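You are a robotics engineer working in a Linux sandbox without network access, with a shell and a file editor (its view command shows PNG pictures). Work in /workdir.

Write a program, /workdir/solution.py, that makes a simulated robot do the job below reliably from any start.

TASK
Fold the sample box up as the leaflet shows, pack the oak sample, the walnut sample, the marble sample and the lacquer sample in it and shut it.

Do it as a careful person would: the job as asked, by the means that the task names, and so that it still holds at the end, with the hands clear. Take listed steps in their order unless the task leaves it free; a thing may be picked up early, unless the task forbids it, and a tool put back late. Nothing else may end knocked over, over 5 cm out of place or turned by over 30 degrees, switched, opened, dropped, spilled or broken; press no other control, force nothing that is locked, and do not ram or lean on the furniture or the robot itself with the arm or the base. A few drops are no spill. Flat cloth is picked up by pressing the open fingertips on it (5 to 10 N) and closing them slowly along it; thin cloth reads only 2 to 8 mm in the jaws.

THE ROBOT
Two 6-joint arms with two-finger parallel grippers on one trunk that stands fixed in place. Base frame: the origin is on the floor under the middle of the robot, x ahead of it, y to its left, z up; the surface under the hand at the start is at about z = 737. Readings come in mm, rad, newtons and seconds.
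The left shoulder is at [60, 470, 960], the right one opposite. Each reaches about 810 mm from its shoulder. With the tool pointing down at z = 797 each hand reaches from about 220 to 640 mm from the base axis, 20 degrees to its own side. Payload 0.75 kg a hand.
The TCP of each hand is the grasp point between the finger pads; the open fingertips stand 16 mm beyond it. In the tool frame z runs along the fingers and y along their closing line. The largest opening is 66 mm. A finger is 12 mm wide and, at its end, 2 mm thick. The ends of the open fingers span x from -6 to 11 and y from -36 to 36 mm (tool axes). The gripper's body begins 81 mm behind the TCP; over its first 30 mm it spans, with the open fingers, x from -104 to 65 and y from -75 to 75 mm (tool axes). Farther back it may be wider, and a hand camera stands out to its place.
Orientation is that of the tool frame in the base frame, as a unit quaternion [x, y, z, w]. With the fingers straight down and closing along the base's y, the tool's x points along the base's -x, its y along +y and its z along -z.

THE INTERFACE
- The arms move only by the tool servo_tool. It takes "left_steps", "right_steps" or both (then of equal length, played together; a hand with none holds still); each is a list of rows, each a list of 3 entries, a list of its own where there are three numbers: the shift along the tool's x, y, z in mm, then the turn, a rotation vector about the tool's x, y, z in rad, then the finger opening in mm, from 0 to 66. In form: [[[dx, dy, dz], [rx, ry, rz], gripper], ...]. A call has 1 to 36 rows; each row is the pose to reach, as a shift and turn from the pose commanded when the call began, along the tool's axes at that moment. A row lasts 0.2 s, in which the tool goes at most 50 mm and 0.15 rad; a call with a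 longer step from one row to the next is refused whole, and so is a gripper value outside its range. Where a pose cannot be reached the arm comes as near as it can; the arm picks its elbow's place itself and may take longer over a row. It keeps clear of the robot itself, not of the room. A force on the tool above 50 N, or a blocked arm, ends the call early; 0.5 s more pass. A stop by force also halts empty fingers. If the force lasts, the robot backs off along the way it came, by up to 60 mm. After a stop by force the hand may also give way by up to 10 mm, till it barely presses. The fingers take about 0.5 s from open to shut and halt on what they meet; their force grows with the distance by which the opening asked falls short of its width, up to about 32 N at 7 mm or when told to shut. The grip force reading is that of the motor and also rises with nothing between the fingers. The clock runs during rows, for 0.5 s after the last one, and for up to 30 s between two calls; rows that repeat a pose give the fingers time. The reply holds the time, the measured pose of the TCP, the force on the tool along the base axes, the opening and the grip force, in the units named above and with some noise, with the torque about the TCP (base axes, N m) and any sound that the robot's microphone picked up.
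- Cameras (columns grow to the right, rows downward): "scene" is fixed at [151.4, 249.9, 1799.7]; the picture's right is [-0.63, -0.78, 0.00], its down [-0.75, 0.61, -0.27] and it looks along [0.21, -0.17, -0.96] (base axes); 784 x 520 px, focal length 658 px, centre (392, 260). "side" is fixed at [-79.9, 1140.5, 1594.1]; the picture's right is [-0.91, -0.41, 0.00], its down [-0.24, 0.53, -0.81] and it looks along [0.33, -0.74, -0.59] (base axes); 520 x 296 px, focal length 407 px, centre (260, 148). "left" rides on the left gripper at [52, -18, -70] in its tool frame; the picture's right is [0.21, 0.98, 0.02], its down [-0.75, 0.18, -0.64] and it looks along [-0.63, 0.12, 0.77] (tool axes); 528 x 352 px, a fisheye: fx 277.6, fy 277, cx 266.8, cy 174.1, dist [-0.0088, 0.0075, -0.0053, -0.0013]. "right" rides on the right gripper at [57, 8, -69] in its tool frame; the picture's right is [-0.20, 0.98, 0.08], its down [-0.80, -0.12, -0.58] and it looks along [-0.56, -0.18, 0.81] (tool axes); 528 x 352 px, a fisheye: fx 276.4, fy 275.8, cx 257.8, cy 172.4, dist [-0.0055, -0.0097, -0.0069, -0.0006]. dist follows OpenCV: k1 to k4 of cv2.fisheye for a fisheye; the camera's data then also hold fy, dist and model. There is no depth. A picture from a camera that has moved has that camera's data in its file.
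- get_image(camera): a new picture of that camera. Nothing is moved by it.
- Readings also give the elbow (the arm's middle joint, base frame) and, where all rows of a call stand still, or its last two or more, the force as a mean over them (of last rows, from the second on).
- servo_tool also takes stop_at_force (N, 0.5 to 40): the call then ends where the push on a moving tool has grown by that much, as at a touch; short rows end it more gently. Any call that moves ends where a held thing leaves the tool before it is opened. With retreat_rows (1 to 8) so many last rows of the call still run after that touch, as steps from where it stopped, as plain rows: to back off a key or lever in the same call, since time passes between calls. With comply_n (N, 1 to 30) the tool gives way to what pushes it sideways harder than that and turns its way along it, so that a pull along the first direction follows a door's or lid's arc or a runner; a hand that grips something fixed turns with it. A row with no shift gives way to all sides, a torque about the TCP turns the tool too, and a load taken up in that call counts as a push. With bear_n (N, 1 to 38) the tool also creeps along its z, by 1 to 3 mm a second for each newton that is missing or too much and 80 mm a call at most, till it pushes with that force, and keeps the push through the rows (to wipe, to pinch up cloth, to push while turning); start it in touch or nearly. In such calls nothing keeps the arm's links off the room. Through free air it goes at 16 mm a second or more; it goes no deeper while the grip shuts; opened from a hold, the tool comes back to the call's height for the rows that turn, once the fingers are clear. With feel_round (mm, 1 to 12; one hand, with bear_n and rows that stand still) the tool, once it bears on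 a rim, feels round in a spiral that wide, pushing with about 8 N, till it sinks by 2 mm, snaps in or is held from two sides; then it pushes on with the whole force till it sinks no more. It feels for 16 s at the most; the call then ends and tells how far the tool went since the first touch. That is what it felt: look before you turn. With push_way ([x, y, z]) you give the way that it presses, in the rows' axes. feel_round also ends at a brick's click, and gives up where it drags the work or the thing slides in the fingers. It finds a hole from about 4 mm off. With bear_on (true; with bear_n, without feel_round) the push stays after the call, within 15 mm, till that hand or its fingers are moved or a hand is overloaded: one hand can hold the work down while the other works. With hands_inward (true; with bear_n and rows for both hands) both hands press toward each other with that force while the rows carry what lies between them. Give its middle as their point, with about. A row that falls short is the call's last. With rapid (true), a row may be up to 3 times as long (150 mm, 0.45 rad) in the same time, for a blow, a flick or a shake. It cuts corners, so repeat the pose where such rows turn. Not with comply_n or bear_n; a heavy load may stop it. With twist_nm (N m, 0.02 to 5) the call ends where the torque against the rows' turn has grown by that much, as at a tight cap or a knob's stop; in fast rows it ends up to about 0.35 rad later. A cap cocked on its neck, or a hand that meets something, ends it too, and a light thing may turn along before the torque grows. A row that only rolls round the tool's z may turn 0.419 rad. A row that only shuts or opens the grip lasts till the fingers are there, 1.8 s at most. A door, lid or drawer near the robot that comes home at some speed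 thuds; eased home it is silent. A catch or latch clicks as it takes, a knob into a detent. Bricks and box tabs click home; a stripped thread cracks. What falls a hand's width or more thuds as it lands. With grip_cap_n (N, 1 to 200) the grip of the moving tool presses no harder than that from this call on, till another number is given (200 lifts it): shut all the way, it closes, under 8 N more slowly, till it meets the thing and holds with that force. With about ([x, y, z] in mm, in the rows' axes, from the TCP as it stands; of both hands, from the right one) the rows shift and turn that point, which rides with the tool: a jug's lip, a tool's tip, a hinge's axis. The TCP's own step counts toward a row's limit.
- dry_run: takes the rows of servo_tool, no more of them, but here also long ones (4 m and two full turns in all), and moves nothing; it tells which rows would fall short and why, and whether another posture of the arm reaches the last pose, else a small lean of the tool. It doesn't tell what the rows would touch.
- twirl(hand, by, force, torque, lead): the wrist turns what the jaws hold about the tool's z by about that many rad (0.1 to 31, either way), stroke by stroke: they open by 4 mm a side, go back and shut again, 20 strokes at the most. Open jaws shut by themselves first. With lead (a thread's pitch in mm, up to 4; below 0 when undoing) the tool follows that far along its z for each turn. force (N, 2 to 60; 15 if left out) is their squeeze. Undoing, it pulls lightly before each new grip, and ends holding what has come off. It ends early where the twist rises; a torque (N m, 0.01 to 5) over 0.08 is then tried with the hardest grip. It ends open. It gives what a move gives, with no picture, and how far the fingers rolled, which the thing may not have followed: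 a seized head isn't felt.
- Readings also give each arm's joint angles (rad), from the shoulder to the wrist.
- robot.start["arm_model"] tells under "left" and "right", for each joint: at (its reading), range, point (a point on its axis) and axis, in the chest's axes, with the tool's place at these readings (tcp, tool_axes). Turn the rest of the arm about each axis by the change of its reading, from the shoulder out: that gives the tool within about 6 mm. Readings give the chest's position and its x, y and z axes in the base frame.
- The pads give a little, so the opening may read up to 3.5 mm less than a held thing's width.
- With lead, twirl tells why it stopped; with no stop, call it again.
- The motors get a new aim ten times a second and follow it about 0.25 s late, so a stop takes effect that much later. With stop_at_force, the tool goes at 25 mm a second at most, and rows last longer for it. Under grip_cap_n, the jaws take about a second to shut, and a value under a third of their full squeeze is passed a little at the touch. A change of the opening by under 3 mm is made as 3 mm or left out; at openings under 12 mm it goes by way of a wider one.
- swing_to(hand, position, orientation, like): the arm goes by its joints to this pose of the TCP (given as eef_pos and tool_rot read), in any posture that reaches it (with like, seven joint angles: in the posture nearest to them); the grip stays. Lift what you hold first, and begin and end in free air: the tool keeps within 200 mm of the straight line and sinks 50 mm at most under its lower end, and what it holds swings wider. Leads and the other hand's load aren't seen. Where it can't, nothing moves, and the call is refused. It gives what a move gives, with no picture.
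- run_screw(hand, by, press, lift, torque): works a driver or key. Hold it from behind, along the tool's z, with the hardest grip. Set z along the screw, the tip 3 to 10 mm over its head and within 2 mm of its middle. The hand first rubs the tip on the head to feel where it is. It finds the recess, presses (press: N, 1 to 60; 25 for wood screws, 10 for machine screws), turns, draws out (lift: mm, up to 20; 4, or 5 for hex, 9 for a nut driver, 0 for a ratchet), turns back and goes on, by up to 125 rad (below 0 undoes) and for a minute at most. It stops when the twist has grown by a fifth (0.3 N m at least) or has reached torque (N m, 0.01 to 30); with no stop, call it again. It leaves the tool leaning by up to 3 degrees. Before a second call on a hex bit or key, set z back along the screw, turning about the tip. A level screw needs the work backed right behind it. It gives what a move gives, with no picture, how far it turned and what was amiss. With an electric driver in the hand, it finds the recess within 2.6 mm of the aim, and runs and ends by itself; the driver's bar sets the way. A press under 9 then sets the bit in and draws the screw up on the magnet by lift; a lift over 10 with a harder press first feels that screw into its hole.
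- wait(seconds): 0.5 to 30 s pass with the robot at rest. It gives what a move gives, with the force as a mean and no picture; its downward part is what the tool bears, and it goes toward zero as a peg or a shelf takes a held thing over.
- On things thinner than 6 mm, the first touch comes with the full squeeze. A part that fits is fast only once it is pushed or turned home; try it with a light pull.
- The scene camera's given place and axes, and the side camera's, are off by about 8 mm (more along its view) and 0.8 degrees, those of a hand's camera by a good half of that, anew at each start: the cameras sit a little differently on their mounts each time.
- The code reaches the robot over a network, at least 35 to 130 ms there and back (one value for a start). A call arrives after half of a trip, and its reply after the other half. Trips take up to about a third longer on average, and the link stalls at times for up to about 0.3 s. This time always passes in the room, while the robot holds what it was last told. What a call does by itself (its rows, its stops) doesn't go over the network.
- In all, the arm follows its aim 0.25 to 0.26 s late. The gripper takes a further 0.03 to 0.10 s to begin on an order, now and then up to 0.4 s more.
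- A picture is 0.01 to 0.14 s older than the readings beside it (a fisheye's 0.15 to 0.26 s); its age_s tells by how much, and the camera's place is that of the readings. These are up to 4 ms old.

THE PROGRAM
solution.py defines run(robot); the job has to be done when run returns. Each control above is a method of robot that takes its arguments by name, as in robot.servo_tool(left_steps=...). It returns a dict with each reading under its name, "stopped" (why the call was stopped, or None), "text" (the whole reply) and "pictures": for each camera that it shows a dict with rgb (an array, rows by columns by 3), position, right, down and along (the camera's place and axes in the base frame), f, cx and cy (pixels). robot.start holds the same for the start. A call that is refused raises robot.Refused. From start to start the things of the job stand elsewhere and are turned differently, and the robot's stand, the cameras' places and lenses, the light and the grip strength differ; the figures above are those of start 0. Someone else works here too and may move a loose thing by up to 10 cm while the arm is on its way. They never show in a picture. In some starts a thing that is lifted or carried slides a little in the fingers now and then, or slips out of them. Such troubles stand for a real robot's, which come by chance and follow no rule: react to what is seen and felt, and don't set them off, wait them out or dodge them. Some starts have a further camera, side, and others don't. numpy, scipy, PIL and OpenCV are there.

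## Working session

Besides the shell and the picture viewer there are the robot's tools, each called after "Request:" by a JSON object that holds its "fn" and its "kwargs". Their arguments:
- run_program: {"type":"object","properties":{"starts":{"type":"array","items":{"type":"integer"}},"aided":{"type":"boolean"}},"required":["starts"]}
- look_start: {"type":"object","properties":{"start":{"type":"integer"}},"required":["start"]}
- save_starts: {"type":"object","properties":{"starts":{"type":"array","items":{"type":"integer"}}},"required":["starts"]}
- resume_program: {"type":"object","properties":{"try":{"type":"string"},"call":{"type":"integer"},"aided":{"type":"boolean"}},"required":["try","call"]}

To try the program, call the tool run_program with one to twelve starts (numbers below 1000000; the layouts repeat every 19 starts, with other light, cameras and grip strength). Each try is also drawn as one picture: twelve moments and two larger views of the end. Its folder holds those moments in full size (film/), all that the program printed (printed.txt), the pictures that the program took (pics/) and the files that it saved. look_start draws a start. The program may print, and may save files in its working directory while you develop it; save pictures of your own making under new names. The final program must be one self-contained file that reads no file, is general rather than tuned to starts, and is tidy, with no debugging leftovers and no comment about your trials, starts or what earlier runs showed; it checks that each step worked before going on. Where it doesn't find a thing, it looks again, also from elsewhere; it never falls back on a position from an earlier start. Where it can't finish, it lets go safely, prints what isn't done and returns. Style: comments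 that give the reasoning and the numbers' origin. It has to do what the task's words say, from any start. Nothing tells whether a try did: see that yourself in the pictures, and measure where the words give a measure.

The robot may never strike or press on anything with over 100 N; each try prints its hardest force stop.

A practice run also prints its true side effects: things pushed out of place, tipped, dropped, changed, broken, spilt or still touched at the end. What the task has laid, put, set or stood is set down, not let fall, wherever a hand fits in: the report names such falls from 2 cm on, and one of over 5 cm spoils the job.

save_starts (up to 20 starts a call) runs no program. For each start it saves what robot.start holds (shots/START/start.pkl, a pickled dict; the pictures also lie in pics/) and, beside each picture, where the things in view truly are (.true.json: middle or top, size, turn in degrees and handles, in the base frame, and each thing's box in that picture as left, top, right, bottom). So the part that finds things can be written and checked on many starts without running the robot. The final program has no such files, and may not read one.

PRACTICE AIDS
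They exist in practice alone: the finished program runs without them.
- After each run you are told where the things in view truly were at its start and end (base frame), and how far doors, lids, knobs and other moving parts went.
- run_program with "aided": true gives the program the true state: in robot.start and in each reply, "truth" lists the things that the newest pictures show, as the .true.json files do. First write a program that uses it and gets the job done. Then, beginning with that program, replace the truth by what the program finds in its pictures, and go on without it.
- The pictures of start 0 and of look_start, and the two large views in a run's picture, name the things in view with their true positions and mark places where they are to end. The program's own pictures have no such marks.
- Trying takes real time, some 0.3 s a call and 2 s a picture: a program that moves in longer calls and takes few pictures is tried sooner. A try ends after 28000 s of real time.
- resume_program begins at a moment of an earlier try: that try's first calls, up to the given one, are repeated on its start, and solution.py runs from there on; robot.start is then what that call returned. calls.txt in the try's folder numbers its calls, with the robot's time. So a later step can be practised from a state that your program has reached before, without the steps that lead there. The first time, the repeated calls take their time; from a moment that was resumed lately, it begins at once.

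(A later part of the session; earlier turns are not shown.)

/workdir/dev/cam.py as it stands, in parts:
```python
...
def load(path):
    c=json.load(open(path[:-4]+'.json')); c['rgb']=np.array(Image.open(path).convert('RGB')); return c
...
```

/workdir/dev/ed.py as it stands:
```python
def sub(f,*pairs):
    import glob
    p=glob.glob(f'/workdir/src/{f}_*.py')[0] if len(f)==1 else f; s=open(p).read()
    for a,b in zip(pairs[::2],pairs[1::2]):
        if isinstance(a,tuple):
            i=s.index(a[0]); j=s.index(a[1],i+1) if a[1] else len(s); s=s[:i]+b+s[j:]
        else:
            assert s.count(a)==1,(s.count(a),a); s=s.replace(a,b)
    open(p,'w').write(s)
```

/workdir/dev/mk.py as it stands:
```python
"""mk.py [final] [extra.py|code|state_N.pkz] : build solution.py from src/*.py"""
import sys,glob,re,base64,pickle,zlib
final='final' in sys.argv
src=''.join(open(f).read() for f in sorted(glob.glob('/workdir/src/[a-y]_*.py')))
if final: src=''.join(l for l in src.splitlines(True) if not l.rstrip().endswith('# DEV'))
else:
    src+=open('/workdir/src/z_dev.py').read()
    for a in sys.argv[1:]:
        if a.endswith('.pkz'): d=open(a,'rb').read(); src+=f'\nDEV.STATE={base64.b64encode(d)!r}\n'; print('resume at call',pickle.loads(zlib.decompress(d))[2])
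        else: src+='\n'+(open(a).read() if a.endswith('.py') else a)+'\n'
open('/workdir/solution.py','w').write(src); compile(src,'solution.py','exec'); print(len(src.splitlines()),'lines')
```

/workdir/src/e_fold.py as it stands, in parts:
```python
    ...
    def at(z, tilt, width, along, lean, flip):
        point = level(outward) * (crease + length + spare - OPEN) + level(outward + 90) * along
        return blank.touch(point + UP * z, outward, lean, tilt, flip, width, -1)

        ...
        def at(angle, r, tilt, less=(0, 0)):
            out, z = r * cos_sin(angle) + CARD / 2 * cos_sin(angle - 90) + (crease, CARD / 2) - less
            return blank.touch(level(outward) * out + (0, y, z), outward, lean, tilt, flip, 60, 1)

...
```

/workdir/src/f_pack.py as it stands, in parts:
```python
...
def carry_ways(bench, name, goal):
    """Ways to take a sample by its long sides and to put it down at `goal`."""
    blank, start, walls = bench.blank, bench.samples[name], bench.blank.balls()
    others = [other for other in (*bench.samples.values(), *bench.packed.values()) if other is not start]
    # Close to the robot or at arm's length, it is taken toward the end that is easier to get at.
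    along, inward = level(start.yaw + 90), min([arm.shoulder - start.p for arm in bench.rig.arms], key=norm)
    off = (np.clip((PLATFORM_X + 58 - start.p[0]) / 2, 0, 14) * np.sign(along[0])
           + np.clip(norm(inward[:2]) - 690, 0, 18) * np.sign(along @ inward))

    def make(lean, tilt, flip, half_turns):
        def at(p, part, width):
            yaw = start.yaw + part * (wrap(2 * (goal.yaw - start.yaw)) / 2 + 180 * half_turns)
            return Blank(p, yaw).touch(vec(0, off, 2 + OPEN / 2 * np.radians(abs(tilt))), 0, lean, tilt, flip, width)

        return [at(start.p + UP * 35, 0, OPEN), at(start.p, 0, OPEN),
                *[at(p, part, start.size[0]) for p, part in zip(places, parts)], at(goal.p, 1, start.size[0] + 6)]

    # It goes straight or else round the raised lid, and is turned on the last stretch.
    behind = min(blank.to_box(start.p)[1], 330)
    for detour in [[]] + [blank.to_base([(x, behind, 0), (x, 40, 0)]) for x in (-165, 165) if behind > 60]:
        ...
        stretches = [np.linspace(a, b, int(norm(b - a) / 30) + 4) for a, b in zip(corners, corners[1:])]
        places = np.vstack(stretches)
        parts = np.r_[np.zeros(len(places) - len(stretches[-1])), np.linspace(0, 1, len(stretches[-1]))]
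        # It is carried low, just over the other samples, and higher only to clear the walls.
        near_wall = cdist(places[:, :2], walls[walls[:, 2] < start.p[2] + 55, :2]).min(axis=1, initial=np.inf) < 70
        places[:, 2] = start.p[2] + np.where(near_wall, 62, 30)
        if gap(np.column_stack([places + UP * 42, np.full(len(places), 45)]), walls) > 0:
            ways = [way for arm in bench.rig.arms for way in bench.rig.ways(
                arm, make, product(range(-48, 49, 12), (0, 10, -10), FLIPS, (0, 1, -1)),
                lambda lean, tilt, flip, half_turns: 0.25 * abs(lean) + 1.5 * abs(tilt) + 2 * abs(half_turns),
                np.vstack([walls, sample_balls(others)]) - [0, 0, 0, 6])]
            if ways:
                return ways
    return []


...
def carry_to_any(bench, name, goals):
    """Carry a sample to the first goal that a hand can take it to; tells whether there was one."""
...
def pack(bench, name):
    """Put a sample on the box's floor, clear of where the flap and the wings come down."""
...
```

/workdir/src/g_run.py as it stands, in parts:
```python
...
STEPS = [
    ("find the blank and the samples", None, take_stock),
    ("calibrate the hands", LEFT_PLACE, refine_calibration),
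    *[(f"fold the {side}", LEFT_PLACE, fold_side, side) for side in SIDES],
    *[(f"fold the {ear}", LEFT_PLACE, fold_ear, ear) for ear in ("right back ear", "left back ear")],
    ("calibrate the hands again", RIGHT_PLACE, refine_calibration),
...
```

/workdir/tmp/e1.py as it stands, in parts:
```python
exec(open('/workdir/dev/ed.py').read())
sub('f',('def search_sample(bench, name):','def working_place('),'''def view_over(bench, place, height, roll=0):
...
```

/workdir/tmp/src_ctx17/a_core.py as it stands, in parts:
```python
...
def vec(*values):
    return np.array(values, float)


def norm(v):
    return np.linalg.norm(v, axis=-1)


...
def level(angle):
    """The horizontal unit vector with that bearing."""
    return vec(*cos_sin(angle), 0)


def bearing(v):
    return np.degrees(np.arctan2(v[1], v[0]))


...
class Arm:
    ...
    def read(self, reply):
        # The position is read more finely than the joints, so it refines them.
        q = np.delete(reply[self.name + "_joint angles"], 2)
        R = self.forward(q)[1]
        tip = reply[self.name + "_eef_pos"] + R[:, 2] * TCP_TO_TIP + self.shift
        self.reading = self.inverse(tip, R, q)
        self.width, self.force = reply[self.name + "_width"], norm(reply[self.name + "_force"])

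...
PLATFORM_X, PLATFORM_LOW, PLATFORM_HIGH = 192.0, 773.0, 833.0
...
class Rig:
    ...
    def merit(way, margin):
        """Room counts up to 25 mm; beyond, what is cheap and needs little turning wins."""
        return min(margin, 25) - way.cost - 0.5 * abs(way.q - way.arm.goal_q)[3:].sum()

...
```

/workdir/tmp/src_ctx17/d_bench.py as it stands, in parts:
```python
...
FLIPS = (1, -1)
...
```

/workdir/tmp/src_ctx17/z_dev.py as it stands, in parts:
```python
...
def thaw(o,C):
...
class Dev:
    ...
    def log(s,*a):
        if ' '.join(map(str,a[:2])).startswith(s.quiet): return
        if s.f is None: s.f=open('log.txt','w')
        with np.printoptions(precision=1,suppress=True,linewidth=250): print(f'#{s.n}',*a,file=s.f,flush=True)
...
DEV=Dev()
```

```bash
cd /workdir && cat > /tmp/e.py <<'EOF'
exec(open('/workdir/dev/ed.py').read())
sub('f', '''    # Close to the robot or at arm's length, it is taken toward the end that is easier to get at.
    along, inward = level(start.yaw + 90), min([arm.shoulder - start.p for arm in bench.rig.arms], key=norm)
    off = (np.clip((PLATFORM_X + 58 - start.p[0]) / 2, 0, 14) * np.sign(along[0])
           + np.clip(norm(inward[:2]) - 690, 0, 18) * np.sign(along @ inward))
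''', '''    along, inward = level(start.yaw + 90), min([arm.shoulder - start.p for arm in bench.rig.arms], key=norm)
    # Close to the robot, it is taken nearer to its outer end.
    off, leans = np.clip((PLATFORM_X + 58 - start.p[0]) / 2, 0, 14) * np.sign(along[0]), (0, 12, -12, 24, -24, 36, -36)
    if norm(inward[:2]) > 695 and norm(goal.p - blank.place) > 90:
        # Leaning too low for the box, a hand gets 730 mm from its shoulder and can fetch it by its near end.
        off, leans = np.clip(norm(inward[:2]) - 710, 0, 31) * np.sign(along @ inward), (43, -43, 50, -50)
''',
'''product(range(-48, 49, 12), (0, 10, -10), FLIPS, (0, 1, -1)),''',
'''product(leans, (0, 10, -10), FLIPS, (0, 1, -1)),''')
EOF
python3 /tmp/e.py; cat > /tmp/f.py <<'EOF'
exec(open('/workdir/dev/load.py').read())
st=pickle.loads(zlib.decompress(open('runs/131_start2000/state_14.pkz','rb').read()))[0]
b=thaw(st,{})
DEV.log=lambda *a:None
def carry(bench,name,goal,ways):
    w=max(ways,key=lambda w:bench.rig.merit(w,w.margin)); print('   carry',w.arm.name,w.option,round(w.margin),'to',goal.p.round()); bench.samples[name]=goal
def sight_sample(*a): pass
def steer_sample(*a): print('   steer')
S=dict(b.samples)
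for x,y,yaw in [(612,-48,126),(624,-55,113),(632,-49,123),(655,-45,128),(681,-34.5,130),(670,-35,145),(660,-35,110),(700,-100,126),(620,10,126),(680,100,126)]:
    b.samples=dict(S); b.packed={}
    b.samples['oak']=S['oak']._replace(p=vec(x,y,S['oak'].p[2]),yaw=yaw)
    print((x,y,yaw),[round(norm((a.shoulder-b.samples['oak'].p)[:2])) for a in b.rig.arms]); t=time.time()
    try: pack(b,'oak')
    except Setback as e: print('   ',e)
    print('   t',round(time.time()-t,1))
EOF
python3 /tmp/f.py
```

```text
(612, -48, 126) [757, 695]
   carry right (36, 0, 1, 0) 4 to [428.  25. 748.]
   t 0.2
(624, -55, 113) [771, 700]
   carry right (36, 0, 1, 0) 2 to [428.  25. 748.]
   t 0.2
(632, -49, 123) [772, 710]
   carry right (43, -10, 1, 0) 5 to [ 510. -150.  745.]
   carry right (-24, 0, -1, 0) 10 to [428.  25. 748.]
   t 0.7
(655, -45, 128) [787, 731]
   carry right (43, 10, -1, 0) 6 to [ 510. -150.  745.]
   carry right (-24, 0, -1, 0) 10 to [428.  25. 748.]
   t 0.7
(681, -34.5, 130) [800, 758]
   carry right (50, 10, -1, 0) 0 to [ 510. -150.  745.]
   carry right (-24, 0, -1, 0) 10 to [428.  25. 748.]
   t 0.7
(670, -35, 145) [792, 749]
   carry right (43, -10, 1, 0) 2 to [610. -50. 745.]
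   carry right (-36, 0, -1, 0) 4 to [428.  25. 748.]
   t 1.7
(660, -35, 110) [784, 741]
   carry right (43, 10, 1, 0) 4 to [580. -60. 745.]
   carry right (-24, 0, -1, 0) 10 to [428.  25. 748.]
   t 1.5
(700, -100, 126) [857, 739]
   carry right (43, 10, -1, 0) 6 to [ 510. -150.  745.]
   carry right (-24, 0, -1, 0) 10 to [428.  25. 748.]
   t 0.7
(620, 10, 126) [725, 738]
   steer
   carry right (43, 10, 1, 0) 0 to [540.   0. 745.]
   carry left (-24, 10, -1, 0) 2 to [428.  25. 748.]
   t 3.4
(680, 100, 126) [722, 842]
   steer
    no hand can carry the oak sample
   t 50.8
```

```bash
cd /workdir && cat > /tmp/e.py <<'EOF'
exec(open('/workdir/dev/ed.py').read())
sub('f', '''        off, leans = np.clip(norm(inward[:2]) - 710, 0, 31) * np.sign(along @ inward), (43, -43, 50, -50)
''', '''        off, leans = np.clip(norm(inward[:2]) - 710, 0, 31) * np.sign(along @ inward), (*leans, 43, -43, 50, -50)
''')
EOF
python3 /tmp/e.py; python3 dev/mk.py runs/131_start2000/state_14.pkz "DEV.patience=6"
```

```text
resume at call 717
2744 lines
```

Request:
{"fn": "resume_program", "kwargs": {"try": "131_start2000", "call": 717, "aided": true}}

```text
start 2000: the program ran to its end; ended at 2275 s after 263 calls; force stops 0; side effects: none; picture: runs/132_start2000/film.png
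truly, at the start (base frame, mm): sample box middle [304.0, 249.0, 746.0], turned 48.0 degrees; oak sample middle [579.0, 3.0, 753.0], turned 156.0 degrees; sample box inside top [303.0, 250.0, 748.0], turned 48.0 degrees; walnut sample middle [547.0, -100.0, 753.0], turned -81.0 degrees; marble sample middle [604.0, 117.0, 753.0], turned -145.0 degrees; lacquer sample middle [442.0, -23.0, 753.0], turned 88.0 degrees; sample box right side middle [381.0, 336.0, 746.0], turned to 0.0 degrees (shut 90.0, open 0.0); sample box right front ear middle [465.0, 261.0, 746.0], turned to -0.0 degrees (shut 90.0, open 0.0); sample box front wall middle [387.0, 176.0, 746.0], turned to -0.0 degrees (shut 90.0, open 0.0); sample box left front ear middle [311.0, 88.0, 746.0], turned to -0.0 degrees (shut 90.0, open 0.0); sample box wall top middle [407.0, 157.0, 746.0], turned to -0.0 degrees (shut 90.0, open 0.0); sample box inner wall middle [427.0, 140.0, 746.0], turned to 0.0 degrees (shut 90.0, open 0.0); sample box right back ear middle [298.0, 409.0, 746.0], turned to 0.0 degrees (shut 90.0, open 0.0); sample box back wall middle [221.0, 323.0, 746.0], turned to -0.0 degrees (shut 90.0, open 0.0); sample box left side middle [227.0, 163.0, 746.0], turned to 0.0 degrees (shut 90.0, open 0.0); leaflet middle [492.0, 554.0, 877.0], turned -49.0 degrees
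truly, at the end (base frame, mm): sample box middle [400.0, -23.0, 746.0], turned 8.0 degrees; oak sample middle [682.0, -35.0, 753.0], turned 130.0 degrees; sample box inside top [400.0, -21.0, 748.0], turned 8.0 degrees; walnut sample middle [562.0, -229.0, 753.0], turned -65.0 degrees; marble sample middle [609.0, 179.0, 753.0], turned -119.0 degrees; lacquer sample middle [614.0, -149.0, 753.0], turned 120.0 degrees; sample box lid flap middle [363.0, 232.0, 885.0], turned to 65.4 degrees (shut 90.0, open 0.0); sample box left lid wing middle [288.0, 149.0, 837.0], turned to 91.7 degrees (shut 90.0, open 0.0); sample box lid middle [372.0, 169.0, 820.0], turned to -0.7 degrees (shut 90.0, open 0.0); sample box right lid wing middle [459.0, 174.0, 837.0], turned to 91.2 degrees (shut 90.0, open 0.0); leaflet middle [500.0, 555.0, 877.0], turned -48.0 degrees; sample box left front ear middle [350.0, -114.0, 771.0], turned to 89.6 degrees (shut 90.0, open 0.0); sample box wall top middle [412.0, -105.0, 794.0], turned to 89.9 degrees (shut 90.0, open 0.0); sample box front wall middle [412.0, -109.0, 770.0], turned to 89.4 degrees (shut 90.0, open 0.0); sample box inner wall middle [411.0, -102.0, 771.0], turned to 89.2 degrees (shut 90.0, open 0.0); sample box back wall middle [385.0, 83.0, 760.0], turned to 34.8 degrees (shut 90.0, open 0.0)
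truly, parts that move: sample box right side turns from 90 (shut) to 0 (open) degrees: 0 at the start, 0 to 134.4 on the way, 89.6 at the end; sample box right front ear turns from 90 (shut) to 0 (open) degrees: -0 at the start, -0.5 to 149.9 on the way, 89.6 at the end; sample box front wall turns from 90 (shut) to 0 (open) degrees: -0 at the start, -0.1 to 90.6 on the way, 89.4 at the end; sample box left front ear turns from 90 (shut) to 0 (open) degrees: -0 at the start, -0.9 to 144.9 on the way, 89.6 at the end; sample box wall top turns from 90 (shut) to 0 (open) degrees: -0 at the start, -0 to 95.2 on the way, 89.9 at the end; sample box inner wall turns from 90 (shut) to 0 (open) degrees: 0 at the start, -1 to 116.1 on the way, 89.2 at the end; sample box right back ear turns from 90 (shut) to 0 (open) degrees: 0 at the start, -0.5 to 156 on the way, 92.8 at the end; sample box back wall turns from 90 (shut) to 0 (open) degrees: -0 at the start, -1.4 to 84.6 on the way, 34.8 at the end
Could not pack the oak sample: no hand can carry the oak sample.
```

```bash
cd /workdir && cut -c1-200 runs/132_start2000/log.txt | head -70
```

```text
#717 ===== 14 pack the oak sample t=0
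#722   sample oak [681.  -34.5] moved 0 0.95 err [-1.   0.5] 2
#724   sample oak [681.  -34.5] moved 0 0.95 err [-1.   0.5] 2
#726   sample oak [681.  -34.5] moved 0 0.95 err [-1.   0.5] 2
#728   sample oak [684. -33.] moved 3 0.96 err [2. 2.] -2
#730   sample oak [681.  -34.5] moved 3 0.95 err [-1.   0.5] 2
#730 SETBACK no hand can carry the oak sample
#739   look 0.98 [399. -20.] 8 err -1,3,0,0 WT=90 BW=35 FL=65 RS=90 LS=90 LFE=90 RBE=93 LBE=92 RW=91 LW=92
#742   sample oak [681.  -34.5] moved 0 0.95 err [-1.   0.5] 2
#744   sample oak [682.5 -34.5] moved 2 0.96 err [0.5 0.5] 2
#746   sample oak [682.5 -34.5] moved 0 0.95 err [0.5 0.5] 2
#748   sample oak [681.  -34.5] moved 2 0.95 err [-1.   0.5] 2
#750   sample oak [679.5 -36. ] moved 2 0.95 err [-2.5 -1. ] 2
#750 SETBACK no hand can carry the oak sample
#759   look 0.99 [399. -20.] 8 err 0,3,0,0 
#762   sample oak [681.  -34.5] moved 2 0.95 err [-1.   0.5] 2
#764   sample oak [681.  -34.5] moved 0 0.95 err [-1.   0.5] 2
#766   sample oak [681.  -34.5] moved 0 0.95 err [-1.   0.5] 2
#768   sample oak [681.  -34.5] moved 0 0.95 err [-1.   0.5] 2
#770   sample oak [681.  -34.5] moved 0 0.95 err [-1.   0.5] 2
#770 SETBACK no hand can carry the oak sample
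#779   look 0.99 [399. -21.] 8 err -1,2,0,0 
#782   sample oak [681.  -34.5] moved 0 0.95 err [-1.   0.5] 2
#784   sample walnut [ 559.5 -229.5] moved 2 0.98 err [-2.5 -0.5] 1
#787   sample marble [607.5 180. ] moved 2 0.97 err [-1.5  1. ] -1
#790   sample lacquer [ 612.  -148.5] moved 2 0.97 err [-2.   0.5] 0
#792   sample oak [681.  -34.5] moved 0 0.95 err [-1.   0.5] 2
#794   sample oak [681.  -34.5] moved 0 0.95 err [-1.   0.5] 2
#796   sample oak [679.5 -36. ] moved 2 0.95 err [-2.5 -1. ] 2
#798   sample oak [681.  -34.5] moved 2 0.95 err [-1.   0.5] 2
#800   sample oak [681.  -34.5] moved 0 0.95 err [-1.   0.5] 2
#800 SETBACK no hand can carry the oak sample
#809   look 0.99 [399. -21.] 8 err -1,2,0,0 FW=89
#812   sample oak [681.  -34.5] moved 0 0.95 err [-1.   0.5] 2
#814   sample oak [681.  -34.5] moved 0 0.95 err [-1.   0.5] 2
#816   sample oak [681.  -34.5] moved 0 0.95 err [-1.   0.5] 2
#818   sample oak [681.  -34.5] moved 0 0.95 err [-1.   0.5] 2
#820   sample oak [681.  -34.5] moved 0 0.95 err [-1.   0.5] 2
#820 SETBACK no hand can carry the oak sample
#829   look 0.99 [399. -21.] 8 err 0,2,0,0 
#832   sample oak [681.  -34.5] moved 0 0.95 err [-1.   0.5] 2
#834   sample oak [681.  -34.5] moved 0 0.95 err [-1.   0.5] 2
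#836   sample oak [678.  -37.5] moved 4 0.96 err [-4.  -2.5] -2
#838   sample oak [681. -36.] moved 3 0.95 err [-1. -1.] 2
#840   sample oak [681.  -34.5] moved 2 0.95 err [-1.   0.5] 2
#840 SETBACK no hand can carry the oak sample
#849   look 0.99 [399. -21.] 8 err -1,2,0,0 
#852   sample oak [681.  -34.5] moved 0 0.95 err [-1.   0.5] 2
#854   sample oak [681.  -34.5] moved 0 0.95 err [-1.   0.5] 2
#856   sample oak [681.  -34.5] moved 0 0.95 err [-1.   0.5] 2
#858   sample oak [681.  -34.5] moved 0 0.95 err [-1.   0.5] -2
#860   sample oak [681.  -34.5] moved 0 0.95 err [-1.   0.5] 2
#860 SETBACK no hand can carry the oak sample
#869   look 0.99 [399. -21.] 8 err -1,2,0,0 
#872   sample oak [681.  -34.5] moved 0 0.95 err [-1.   0.5] 2
#874   sample walnut [ 559.5 -229.5] moved 0 0.97 err [-2.5 -0.5] 1
#877   sample marble [607.5 180. ] moved 0 0.97 err [-1.5  1. ] -1
#880   sample lacquer [ 613.5 -148.5] moved 2 0.97 err [-0.5  0.5] 0
#882   sample oak [681.  -34.5] moved 0 0.95 err [-1.   0.5] -2
#882 plan carry the oak sample right (50, 10, 1, 0) 2 2
#886   sample oak [679.5 -37.5] moved 3 0.91 err [-2.5 -2.5] 2
#886 SETBACK no hand reaches to take the oak sample
#898   look 0.99 [399. -21.] 8 err -1,2,0,0 
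#901   sample oak [681.  -34.5] moved 3 0.95 err [-1.   0.5] 2
#903   sample oak [681.  -34.5] moved 0 0.95 err [-1.   0.5] 2
#905   sample oak [681.  -34.5] moved 0 0.95 err [-1.   0.5] 2
#907   sample oak [678. -36.] moved 3 0.96 err [-4. -1.] -2
#909   sample oak [681. -36.] moved 3 0.96 err [-1. -1.] 2
#909 SETBACK no hand can carry the oak sample
#918   look 0.98 [399. -21.] 8 err -1,2,0,0 
```

```bash
cd /workdir && grep -v "sample oak \[" runs/132_start2000/log.txt | cut -c1-200 | tail -22; grep -c . runs/132_start2000/joints.txt; sed -n 28,62p src/d_bench.py; sed -n 44,52p src/z_dev.py | cut -c1-260
```

```text
#820 SETBACK no hand can carry the oak sample
#829   look 0.99 [399. -21.] 8 err 0,2,0,0 
#840 SETBACK no hand can carry the oak sample
#849   look 0.99 [399. -21.] 8 err -1,2,0,0 
#860 SETBACK no hand can carry the oak sample
#869   look 0.99 [399. -21.] 8 err -1,2,0,0 
#874   sample walnut [ 559.5 -229.5] moved 0 0.97 err [-2.5 -0.5] 1
#877   sample marble [607.5 180. ] moved 0 0.97 err [-1.5  1. ] -1
#880   sample lacquer [ 613.5 -148.5] moved 2 0.97 err [-0.5  0.5] 0
#882 plan carry the oak sample right (50, 10, 1, 0) 2 2
#886 SETBACK no hand reaches to take the oak sample
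#898   look 0.99 [399. -21.] 8 err -1,2,0,0 
#909 SETBACK no hand can carry the oak sample
#918   look 0.98 [399. -21.] 8 err -1,2,0,0 
#929 SETBACK no hand can carry the oak sample
#938   look 0.99 [399. -21.] 8 err 0,2,0,0 
#949 SETBACK no hand can carry the oak sample
#958   look 0.99 [399. -21.] 8 err -1,2,0,0 
#963   sample walnut [ 559.5 -229.5] moved 0 0.97 err [-2.5 -0.5] 1
#966   sample marble [607.5 180. ] moved 0 0.97 err [-1.5  1. ] -1
#969   sample lacquer [ 613.5 -148.5] moved 0 0.97 err [-0.5  0.5] 0
#979 SETBACK no hand can carry the oak sample
150
        self.last_unsure, self.last_look = {}, (self.rig.left, 0)
        self.holder = None  # the arm that holds the box down
        self.setbacks = 0  # in the present step

    def things(self):
        return np.vstack([self.blank.balls(), sample_balls(self.samples.values())])

    def picture(self, arm=None):
        camera = arm.name if arm else "scene"
        view = View(self.rig.call("get_image", camera=camera)["pictures"][camera], self.rig, arm)
        if not arm and self.scene_camera:
            view.p, view.R = self.scene_camera
            view.develop()
        rim, outward, _ = self.blank.rim()
        view.learn_colours(self.table.bare(self.blank) if self.table else WORK_AREA.at_height(TABLE_Z),
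                           (rim - 10 * outward)[None])
        return view

    def view_from(self, arm, eye, target, roll=0):
        """A picture from as near to `eye` as the arm gets."""
        def make(nearer, higher, turn):
            place = eye + level(bearing(arm.shoulder - eye)) * (too_far + nearer) + UP * higher
            return [view_pose(arm, place, target, roll + turn)]

        too_far = max(norm((eye - arm.shoulder)[:2]) - 620, 0)
        way = self.rig.best(self.rig.ways(
            arm, make, product((0, 30, 60, 100, 150, 210), (0, 60, 120), (0, 40, -40, 80, -80)),
            lambda nearer, higher, turn: 0.1 * (nearer + higher) + 0.05 * abs(turn), self.things()), "look")
        self.rig.travel(arm, way.poses[0], way.q, self.things())
        return self.picture(arm)

    def survey(self, stations):
        """Picture and touch the blank with both hands, and calibrate the arms on it."""
        rig, blank, views = self.rig, self.blank.folded({}), []
        for arm in rig.arms:
        for i,p in enumerate(poses):
            b.rig.move(arm,[p],**k); s.state(b,f'{i} F{np.round(s.force[arm.name]).astype(int)}',arm)
            for c in cams: b.rig.call('get_image',camera=c)
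    jf=None
    def moved(s,a,free):
        if s.jf is None: s.jf=open('joints.txt','w')
        print(s.n,a.side,int(free),int(a.command_known),*np.r_[a.goal_q,a.q,a.command+a.offset,a.heading,a.trim,a.push,a.lead(a.q,0)].round(5),file=s.jf,flush=True)
    def mark(s,b,i,name): s.save(name,(freeze(b),i,s.n,s.truth))
    force={}
```

```bash
cd /workdir && python3 dev/mk.py runs/131_start2000/state_14.pkz "DEV.patience=6;DEV.last=13"; sed -n '/^def raise_back_wall/,/^def lid_at/p' src/e_fold.py
```

```text
resume at call 717
2744 lines
def raise_back_wall(bench):
    """Leaflet, step 6: lift the lid by its flap; the back wall's crease, being farthest, yields.

    The right hand holds the front wall. It first tips the box by that, which lifts the
    flap far enough off the table for the left jaws to get round it.
    """
    blank, rig, arm, holder = bench.blank, bench.rig, bench.rig.left, bench.rig.right

    def hold(lean, flip):
        pose = blank.touch(vec(0, -83.3, 20), -90, lean, 0, flip, 30)
        return [pose, swung(opened(pose, 6.5), blank.to_base((0, -88, 0)), tipped(blank.yaw - 90, 6))]

    def make(lean, flip):
        def at(wall, lid, slope, width=7):
            angles = {"back wall": wall, "lid": lid, "flap": slope - wall - lid}
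            return blank.folded(angles).pinch("flap", (0, 316), 90, lean, flip, width)

        # The hand clears the table at 45 degrees and stays within reach up to 75.
        start = max(blank.angle["back wall"], 0) + 5
        first = at(start, 0, 45, OPEN)
        return [shifted(first, level(blank.yaw + 90) * 55), first,
                *[at(start + (90 - start) * part, 6 * part, 45 + 30 * part) for part in np.linspace(0, 1, 10)],
                at(72, 3, 66), at(56, 2, 56), at(42, 2, 48), at(42, 2, 48, 50)]

    if blank.angle["back wall"] < 28:
        options = list(product((0, 15, -15, 30, -30), FLIPS))
        grip = bench.alone("hold the front wall", rig.ways(holder, hold, options, lambda lean, flip: abs(lean)))
        bench.reach(grip, UP * 50)
        way = rig.best(rig.ways(arm, make, options, lambda lean, flip: 0.3 * abs(lean)), "raise the back wall")
        bench.reach(way, UP * 40)
        bench.expect({"back wall": 38, "lid": 3, "flap": 3})
        rig.move(holder, [opened(holder.goal, 6.5)], dwell=3, touching=True, grip_cap_n=200)
        rig.move(holder, grip.poses[1:], turn=0.03, dwell=2)
        DEV.state(bench, f"tipped {DEV.truth.get('flap', {}).get('centre')}", holder)  # DEV
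        rig.move(arm, way.poses[1:2], step=8, dwell=1)
        DEV.state(bench, "round", arm)  # DEV
        rig.move(arm, way.poses[2:3], step=2, dwell=3, touching=True, grip_cap_n=200)
        DEV.state(bench, "grip", arm)  # DEV
        holder.push = -8 * UP
        rig.move(holder, [opened(grip.poses[0], 6.5)], turn=0.03)
        rig.move(arm, way.poses[3:-4], step=12, touching=True)
        DEV.state(bench, "over", arm)  # DEV
        rig.wait(SET_TIME)
        rig.move(arm, way.poses[-4:], step=12, dwell=3, touching=True)
        bench.leave(arm, -45 * arm.goal.R[:, 2])
        holder.push = np.zeros(3)
        rig.move(holder, grip.poses[:1], dwell=2, touching=True)
        bench.leave(holder, UP * 50)
        bench.look(arm, *look_at_lid(blank))
    check(bench, "back wall", 28, 100)


def fold_in_jaws(bench, panel, point, rest, least, lid_to=None):
    """Leaflet, step 7: grip a wing or the flap of the raised lid and turn it with the hand.

    The lid would dodge a push, but not a twist. It may be led to the slope `lid_to`
    meanwhile, to keep the hand within reach.
    """
    blank, rig, arm = bench.blank, bench.rig, bench.rig.left
    over = overbend(bench, panel, rest)

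    def make(first_lean, last_lean, flip):
        start, wall = blank.angle[panel], blank.angle["back wall"]
        low = wall if lid_to is None else min(wall, lid_to - blank.angle["lid"])

        def at(angle, wall, width=0):
            lean = np.interp(angle, [80, 160], [first_lean, last_lean])
            return blank.folded({panel: angle, "back wall": wall}).pinch(panel, point, 90, lean, flip, width)

        end = min(wall, low + 12)
        return [at(start, wall, 50),
                *[at(start + (over - start) * part, wall + (low - wall) * part) for part in np.linspace(0, 1, 9)],
                at((over + rest) / 2, low), at(rest, end), at(rest, end, 30)]

    if blank.angle[panel] < least:
        # A hand that leans away from a wing's crease has more room between wing and lid.
        ways = rig.ways(arm, make, product(range(-18, 19, 9), range(-45, 46, 9), FLIPS),
                        lambda first, last, flip: 0.2 * abs(first) + 1.2 * abs(last + 36 * np.sign(point[0])))
        way = bench.held(f"fold the {panel}", ways, BOX_HOLDS, look_at_lid(blank))
        bench.reach(way, -(360 - point[1]) * way.poses[0].R[:, 2])
        bench.expect({**{name: blank.angle[name] for name in ("back wall", "lid", "flap")}, panel: rest})
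        rig.move(arm, way.poses[1:2], dwell=4, touching=True, grip_cap_n=200)
        DEV.state(bench, "grip", arm)  # DEV
        rig.move(arm, way.poses[2:-3], step=8, touching=True)
        DEV.state(bench, "over", arm)  # DEV
        rig.wait(SET_TIME)
        rig.move(arm, way.poses[-3:], step=8, dwell=3, touching=True)
        bench.leave(arm, -(360 - point[1]) * arm.goal.R[:, 2])
        bench.look(arm, *look_at_lid(blank))
    check(bench, panel, least, 110)


def lid_at(blank, slope, flap=None):
```

Request:
{"fn": "resume_program", "kwargs": {"try": "131_start2000", "call": 717, "aided": true}}

```text
start 2000: the program ran to its end; ended at 1615 s after 3 calls; force stops 0; side effects: none; picture: runs/133_start2000/film.png
truly, at the start (base frame, mm): sample box middle [304.0, 249.0, 746.0], turned 48.0 degrees; oak sample middle [579.0, 3.0, 753.0], turned 156.0 degrees; sample box inside top [303.0, 250.0, 748.0], turned 48.0 degrees; walnut sample middle [547.0, -100.0, 753.0], turned -81.0 degrees; marble sample middle [604.0, 117.0, 753.0], turned -145.0 degrees; lacquer sample middle [442.0, -23.0, 753.0], turned 88.0 degrees; sample box right side middle [381.0, 336.0, 746.0], turned to 0.0 degrees (shut 90.0, open 0.0); sample box right front ear middle [465.0, 261.0, 746.0], turned to -0.0 degrees (shut 90.0, open 0.0); sample box front wall middle [387.0, 176.0, 746.0], turned to -0.0 degrees (shut 90.0, open 0.0); sample box left front ear middle [311.0, 88.0, 746.0], turned to -0.0 degrees (shut 90.0, open 0.0); sample box wall top middle [407.0, 157.0, 746.0], turned to -0.0 degrees (shut 90.0, open 0.0); sample box inner wall middle [427.0, 140.0, 746.0], turned to 0.0 degrees (shut 90.0, open 0.0); sample box right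 back ear middle [298.0, 409.0, 746.0], turned to 0.0 degrees (shut 90.0, open 0.0); sample box back wall middle [221.0, 323.0, 746.0], turned to -0.0 degrees (shut 90.0, open 0.0); sample box left side middle [227.0, 163.0, 746.0], turned to 0.0 degrees (shut 90.0, open 0.0); leaflet middle [492.0, 554.0, 877.0], turned -49.0 degrees
truly, at the end (base frame, mm): sample box middle [400.0, -23.0, 746.0], turned 8.0 degrees; oak sample middle [682.0, -35.0, 753.0], turned 130.0 degrees; sample box inside top [399.0, -21.0, 748.0], turned 8.0 degrees; walnut sample middle [562.0, -229.0, 753.0], turned -65.0 degrees; marble sample middle [609.0, 179.0, 753.0], turned -119.0 degrees; lacquer sample middle [614.0, -149.0, 753.0], turned 120.0 degrees; sample box lid flap middle [363.0, 232.0, 885.0], turned to 65.4 degrees (shut 90.0, open 0.0); sample box left lid wing middle [288.0, 149.0, 837.0], turned to 91.7 degrees (shut 90.0, open 0.0); sample box lid middle [372.0, 169.0, 820.0], turned to -0.7 degrees (shut 90.0, open 0.0); sample box right lid wing middle [459.0, 173.0, 837.0], turned to 91.2 degrees (shut 90.0, open 0.0); leaflet middle [500.0, 555.0, 877.0], turned -48.0 degrees; sample box wall top middle [412.0, -106.0, 794.0], turned to 89.9 degrees (shut 90.0, open 0.0); sample box front wall middle [412.0, -109.0, 770.0], turned to 89.4 degrees (shut 90.0, open 0.0); sample box inner wall middle [411.0, -102.0, 771.0], turned to 89.2 degrees (shut 90.0, open 0.0); sample box back wall middle [384.0, 82.0, 760.0], turned to 34.8 degrees (shut 90.0, open 0.0); sample box left back ear middle [324.0, 49.0, 770.0], turned to 92.1 degrees (shut 90.0, open 0.0)
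truly, parts that move: sample box right side turns from 90 (shut) to 0 (open) degrees: 0 at the start, 0 to 89.6 on the way, 89.6 at the end; sample box right front ear turns from 90 (shut) to 0 (open) degrees: -0 at the start, -0 to -0 on the way, -0 at the end; sample box front wall turns from 90 (shut) to 0 (open) degrees: -0 at the start, -0 to 89.4 on the way, 89.4 at the end; sample box left front ear turns from 90 (shut) to 0 (open) degrees: -0 at the start, -0 to -0 on the way, -0 at the end; sample box wall top turns from 90 (shut) to 0 (open) degrees: -0 at the start, -0 to 89.9 on the way, 89.9 at the end; sample box inner wall turns from 90 (shut) to 0 (open) degrees: 0 at the start, 0 to 89.2 on the way, 89.2 at the end; sample box right back ear turns from 90 (shut) to 0 (open) degrees: 0 at the start, 0 to 92.8 on the way, 92.8 at the end; sample box back wall turns from 90 (shut) to 0 (open) degrees: -0 at the start, -0 to 34.9 on the way, 34.8 at the end
```

```bash
cd /workdir && python3 dev/mk.py runs/131_start2000/state_14.pkz "DEV.patience=3;JOINT_HIGH[1]+=0.025"
```

```text
resume at call 717
2744 lines
```

Request:
{"fn": "resume_program", "kwargs": {"try": "131_start2000", "call": 717, "aided": true}}

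```text
start 2000: the program ran to its end; ended at 2265 s after 268 calls; force stops 0; side effects: none; picture: runs/134_start2000/film.png
truly, at the start (base frame, mm): sample box middle [304.0, 249.0, 746.0], turned 48.0 degrees; oak sample middle [579.0, 3.0, 753.0], turned 156.0 degrees; sample box inside top [303.0, 250.0, 748.0], turned 48.0 degrees; walnut sample middle [547.0, -100.0, 753.0], turned -81.0 degrees; marble sample middle [604.0, 117.0, 753.0], turned -145.0 degrees; lacquer sample middle [442.0, -23.0, 753.0], turned 88.0 degrees; sample box right side middle [381.0, 336.0, 746.0], turned to 0.0 degrees (shut 90.0, open 0.0); sample box right front ear middle [465.0, 261.0, 746.0], turned to -0.0 degrees (shut 90.0, open 0.0); sample box front wall middle [387.0, 176.0, 746.0], turned to -0.0 degrees (shut 90.0, open 0.0); sample box left front ear middle [311.0, 88.0, 746.0], turned to -0.0 degrees (shut 90.0, open 0.0); sample box wall top middle [407.0, 157.0, 746.0], turned to -0.0 degrees (shut 90.0, open 0.0); sample box inner wall middle [427.0, 140.0, 746.0], turned to 0.0 degrees (shut 90.0, open 0.0); sample box right back ear middle [298.0, 409.0, 746.0], turned to 0.0 degrees (shut 90.0, open 0.0); sample box back wall middle [221.0, 323.0, 746.0], turned to -0.0 degrees (shut 90.0, open 0.0); sample box left side middle [227.0, 163.0, 746.0], turned to 0.0 degrees (shut 90.0, open 0.0); leaflet middle [492.0, 554.0, 877.0], turned -49.0 degrees
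truly, at the end (base frame, mm): sample box middle [400.0, -23.0, 746.0], turned 8.0 degrees; oak sample middle [691.0, -25.0, 753.0], turned 149.0 degrees; sample box inside top [400.0, -21.0, 748.0], turned 8.0 degrees; walnut sample middle [562.0, -229.0, 753.0], turned -65.0 degrees; marble sample middle [609.0, 179.0, 753.0], turned -119.0 degrees; lacquer sample middle [614.0, -149.0, 753.0], turned 120.0 degrees; sample box lid flap middle [363.0, 232.0, 885.0], turned to 65.4 degrees (shut 90.0, open 0.0); sample box left lid wing middle [288.0, 149.0, 837.0], turned to 91.7 degrees (shut 90.0, open 0.0); sample box lid middle [372.0, 169.0, 820.0], turned to -0.7 degrees (shut 90.0, open 0.0); sample box right lid wing middle [459.0, 174.0, 837.0], turned to 91.2 degrees (shut 90.0, open 0.0); leaflet middle [500.0, 555.0, 877.0], turned -48.0 degrees; sample box wall top middle [412.0, -105.0, 794.0], turned to 89.9 degrees (shut 90.0, open 0.0); sample box front wall middle [412.0, -109.0, 770.0], turned to 89.4 degrees (shut 90.0, open 0.0); sample box inner wall middle [411.0, -102.0, 771.0], turned to 89.2 degrees (shut 90.0, open 0.0); sample box back wall middle [385.0, 83.0, 760.0], turned to 34.8 degrees (shut 90.0, open 0.0); sample box left back ear middle [324.0, 50.0, 770.0], turned to 92.1 degrees (shut 90.0, open 0.0)
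truly, parts that move: sample box right side turns from 90 (shut) to 0 (open) degrees: 0 at the start, 0 to 89.6 on the way, 89.6 at the end; sample box right front ear turns from 90 (shut) to 0 (open) degrees: -0 at the start, -0 to 89.6 on the way, 89.6 at the end; sample box front wall turns from 90 (shut) to 0 (open) degrees: -0 at the start, -0 to 89.4 on the way, 89.4 at the end; sample box left front ear turns from 90 (shut) to 0 (open) degrees: -0 at the start, -0 to -0 on the way, -0 at the end; sample box wall top turns from 90 (shut) to 0 (open) degrees: -0 at the start, -0 to 89.9 on the way, 89.9 at the end; sample box inner wall turns from 90 (shut) to 0 (open) degrees: 0 at the start, 0 to 89.2 on the way, 89.2 at the end; sample box right back ear turns from 90 (shut) to 0 (open) degrees: 0 at the start, 0 to 92.8 on the way, 92.8 at the end; sample box back wall turns from 90 (shut) to 0 (open) degrees: -0 at the start, -0 to 34.9 on the way, 34.8 at the end
Could not pack the oak sample: no hand can carry the oak sample.
```

```bash
cd /workdir && cut -c1-200 runs/134_start2000/log.txt | head -60
```

```text
#717 ===== 14 pack the oak sample t=0
#722   sample oak [681.  -34.5] moved 0 0.95 err [-1.   0.5] 2
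#722 plan carry the oak sample right (50, 10, -1, 0) 0 0
#725   sample oak [681. -36.] moved 2 0.93 err [-1. -1.] -2
#729   down lag 1,2,2 push 0,0,-7 w65.9 F12 err 1,4,0,0 FW=89 WT=90 IW=89 FL=65 RS=90 RFE=90 RBE=93 RW=91 LW=92
#731   gripped lag -1,0,-1 push 0,0,0 w32.8 F6 err 1,4,0,0 
#731 SETBACK the oak sample was not gripped
#743   look 0.99 [400. -20.] 8 err 0,3,0,0 BW=35 LS=90 LBE=92
#746   sample oak [690. -24.] moved 15 0.95 err [-1.  1.] -1
#748   sample oak [690. -24.] moved 0 0.96 err [-1.  1.] -1
#750   sample oak [690. -24.] moved 0 0.96 err [-1.  1.] -1
#752   sample oak [690. -24.] moved 0 0.96 err [-1.  1.] -1
#754   sample oak [690. -24.] moved 0 0.96 err [-1.  1.] -1
#754 SETBACK no hand can carry the oak sample
#763   look 0.99 [399. -21.] 8 err -1,2,0,0 
#766   sample oak [690. -24.] moved 0 0.95 err [-1.  1.] -1
#768   sample oak [690. -24.] moved 0 0.96 err [-1.  1.] -1
#770   sample oak [690. -24.] moved 0 0.95 err [-1.  1.] -1
#772   sample oak [690. -24.] moved 0 0.96 err [-1.  1.] -1
#774   sample oak [690. -24.] moved 0 0.96 err [-1.  1.] -1
#774 SETBACK no hand can carry the oak sample
#783   look 0.98 [399. -21.] 8 err -1,2,0,0 
#786   sample oak [690. -24.] moved 0 0.95 err [-1.  1.] -1
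#788   sample walnut [ 561. -228.] moved 0 0.96 err [-1.  1.] 1
#791   sample marble [607.5 180. ] moved 2 0.96 err [-1.5  1. ] -1
#794   sample lacquer [ 613.5 -148.5] moved 2 0.98 err [-0.5  0.5] 0
#796   sample oak [690. -24.] moved 0 0.95 err [-1.  1.] -1
#798   sample oak [690. -24.] moved 0 0.95 err [-1.  1.] -1
#800   sample oak [690. -24.] moved 0 0.95 err [-1.  1.] -1
#802   sample oak [690. -24.] moved 0 0.95 err [-1.  1.] -1
#804   sample oak [690. -24.] moved 0 0.95 err [-1.  1.] -1
#804 SETBACK no hand can carry the oak sample
#813   look 0.98 [399. -21.] 8 err 0,2,0,0 
#816   sample oak [690. -24.] moved 0 0.95 err [-1.  1.] -1
#818   sample oak [690. -24.] moved 0 0.95 err [-1.  1.] -1
#820   sample oak [691.5 -24. ] moved 2 0.96 err [0.5 1. ] -1
#822   sample oak [690. -24.] moved 2 0.95 err [-1.  1.] -1
#824   sample oak [690. -24.] moved 0 0.95 err [-1.  1.] -1
#824 SETBACK no hand can carry the oak sample
#833   look 0.99 [399. -21.] 8 err -1,2,0,0 
#836   sample oak [691.5 -24. ] moved 2 0.96 err [0.5 1. ] -1
#838   sample oak [690. -24.] moved 2 0.96 err [-1.  1.] -1
#840   sample oak [690. -24.] moved 0 0.96 err [-1.  1.] -1
#842   sample oak [687.  -25.5] moved 3 0.96 err [-4.  -0.5] -1
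#844   sample oak [690. -24.] moved 3 0.95 err [-1.  1.] -1
#844 SETBACK no hand can carry the oak sample
#853   look 0.99 [399. -21.] 8 err -1,2,0,0 
#856   sample oak [690. -24.] moved 0 0.95 err [-1.  1.] -1
#858   sample oak [690. -24.] moved 0 0.95 err [-1.  1.] -1
#860   sample oak [690. -24.] moved 0 0.95 err [-1.  1.] -1
#862   sample oak [690. -24.] moved 0 0.95 err [-1.  1.] -1
#864   sample oak [690. -24.] moved 0 0.96 err [-1.  1.] -1
#864 SETBACK no hand can carry the oak sample
#873   look 0.99 [399. -21.] 8 err -1,2,0,0 
#876   sample oak [690. -24.] moved 0 0.95 err [-1.  1.] -1
#878   sample walnut [ 561.  -229.5] moved 2 0.96 err [-1.  -0.5] 1
#881   sample marble [607.5 180. ] moved 0 0.96 err [-1.5  1. ] -1
#884   sample lacquer [ 612.  -148.5] moved 2 0.98 err [-2.   0.5] 0
#886   sample oak [690. -24.] moved 0 0.96 err [-1.  1.] -1
#888   sample oak [690. -24.] moved 0 0.96 err [-1.  1.] -1
```

```bash
cd /workdir && cat > /tmp/e.py <<'EOF'
exec(open('/workdir/dev/ed.py').read())
sub('f', '''np.clip(norm(inward[:2]) - 710, 0, 31)''', '''np.clip(norm(inward[:2]) - 710, 0, 22)''')
EOF
python3 /tmp/e.py; cat > tmp/far.py <<'EOF'
DEV.patience=2;DEV.last=15
def _far(bench,name):
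    arm=bench.rig.right
    for far in (698,720,736,745):
        sight_sample(bench,name); s=bench.samples[name]; d=level(bearing(s.p-arm.shoulder)-0.6); p=arm.shoulder+d*far; p[2]=s.p[2]
        DEV.log('to',far,carry_to_any(bench,name,[s._replace(p=p,yaw=bearing(d)+90)]))
STEPS[14]=('far',None,_far,'lacquer')
STEPS[15]=('pack',None,pack,'lacquer')
EOF
python3 dev/mk.py runs/131_start2000/state_14.pkz tmp/far.py
```

```text
resume at call 717
2752 lines
```

Request:
{"fn": "resume_program", "kwargs": {"try": "131_start2000", "call": 717, "aided": true}}

```text
start 2000: the program ran to its end; ended at 1878 s after 159 calls; force stops 0; side effects: none; picture: runs/135_start2000/film.png
truly, at the start (base frame, mm): sample box middle [304.0, 249.0, 746.0], turned 48.0 degrees; oak sample middle [579.0, 3.0, 753.0], turned 156.0 degrees; sample box inside top [303.0, 250.0, 748.0], turned 48.0 degrees; walnut sample middle [547.0, -100.0, 753.0], turned -81.0 degrees; marble sample middle [604.0, 117.0, 753.0], turned -145.0 degrees; lacquer sample middle [442.0, -23.0, 753.0], turned 88.0 degrees; sample box right side middle [381.0, 336.0, 746.0], turned to 0.0 degrees (shut 90.0, open 0.0); sample box right front ear middle [465.0, 261.0, 746.0], turned to -0.0 degrees (shut 90.0, open 0.0); sample box front wall middle [387.0, 176.0, 746.0], turned to -0.0 degrees (shut 90.0, open 0.0); sample box left front ear middle [311.0, 88.0, 746.0], turned to -0.0 degrees (shut 90.0, open 0.0); sample box wall top middle [407.0, 157.0, 746.0], turned to -0.0 degrees (shut 90.0, open 0.0); sample box inner wall middle [427.0, 140.0, 746.0], turned to 0.0 degrees (shut 90.0, open 0.0); sample box right back ear middle [298.0, 409.0, 746.0], turned to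 0.0 degrees (shut 90.0, open 0.0); sample box back wall middle [221.0, 323.0, 746.0], turned to -0.0 degrees (shut 90.0, open 0.0); sample box left side middle [227.0, 163.0, 746.0], turned to 0.0 degrees (shut 90.0, open 0.0); leaflet middle [492.0, 554.0, 877.0], turned -49.0 degrees
truly, at the end (base frame, mm): sample box middle [399.0, -24.0, 746.0], turned 8.0 degrees; oak sample middle [682.0, -35.0, 753.0], turned 130.0 degrees; sample box inside top [398.0, -23.0, 748.0], turned 8.0 degrees; walnut sample middle [562.0, -229.0, 753.0], turned -65.0 degrees; marble sample middle [609.0, 179.0, 753.0], turned -119.0 degrees; lacquer sample middle [426.0, 19.0, 756.0], turned -173.0 degrees; sample box lid flap middle [362.0, 231.0, 885.0], turned to 65.4 degrees (shut 90.0, open 0.0); sample box left lid wing middle [287.0, 148.0, 837.0], turned to 91.7 degrees (shut 90.0, open 0.0); sample box lid middle [371.0, 167.0, 820.0], turned to -0.7 degrees (shut 90.0, open 0.0); sample box right lid wing middle [458.0, 172.0, 837.0], turned to 91.2 degrees (shut 90.0, open 0.0); leaflet middle [500.0, 555.0, 877.0], turned -48.0 degrees; sample box wall top middle [410.0, -107.0, 794.0], turned to 89.9 degrees (shut 90.0, open 0.0); sample box front wall middle [411.0, -110.0, 770.0], turned to 89.4 degrees (shut 90.0, open 0.0); sample box inner wall middle [410.0, -103.0, 771.0], turned to 89.2 degrees (shut 90.0, open 0.0); sample box back wall middle [384.0, 81.0, 760.0], turned to 34.9 degrees (shut 90.0, open 0.0); sample box left back ear middle [323.0, 48.0, 770.0], turned to 92.1 degrees (shut 90.0, open 0.0)
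truly, parts that move: sample box right side turns from 90 (shut) to 0 (open) degrees: 0 at the start, 0 to 89.6 on the way, 89.6 at the end; sample box right front ear turns from 90 (shut) to 0 (open) degrees: -0 at the start, -0 to 89.6 on the way, 89.6 at the end; sample box front wall turns from 90 (shut) to 0 (open) degrees: -0 at the start, -0 to 89.4 on the way, 89.4 at the end; sample box left front ear turns from 90 (shut) to 0 (open) degrees: -0 at the start, -0 to -0 on the way, -0 at the end; sample box wall top turns from 90 (shut) to 0 (open) degrees: -0 at the start, -0 to 89.9 on the way, 89.9 at the end; sample box inner wall turns from 90 (shut) to 0 (open) degrees: 0 at the start, 0 to 89.2 on the way, 89.2 at the end; sample box right back ear turns from 90 (shut) to 0 (open) degrees: 0 at the start, 0 to 92.8 on the way, 92.8 at the end; sample box back wall turns from 90 (shut) to 0 (open) degrees: -0 at the start, -0 to 34.9 on the way, 34.9 at the end
```

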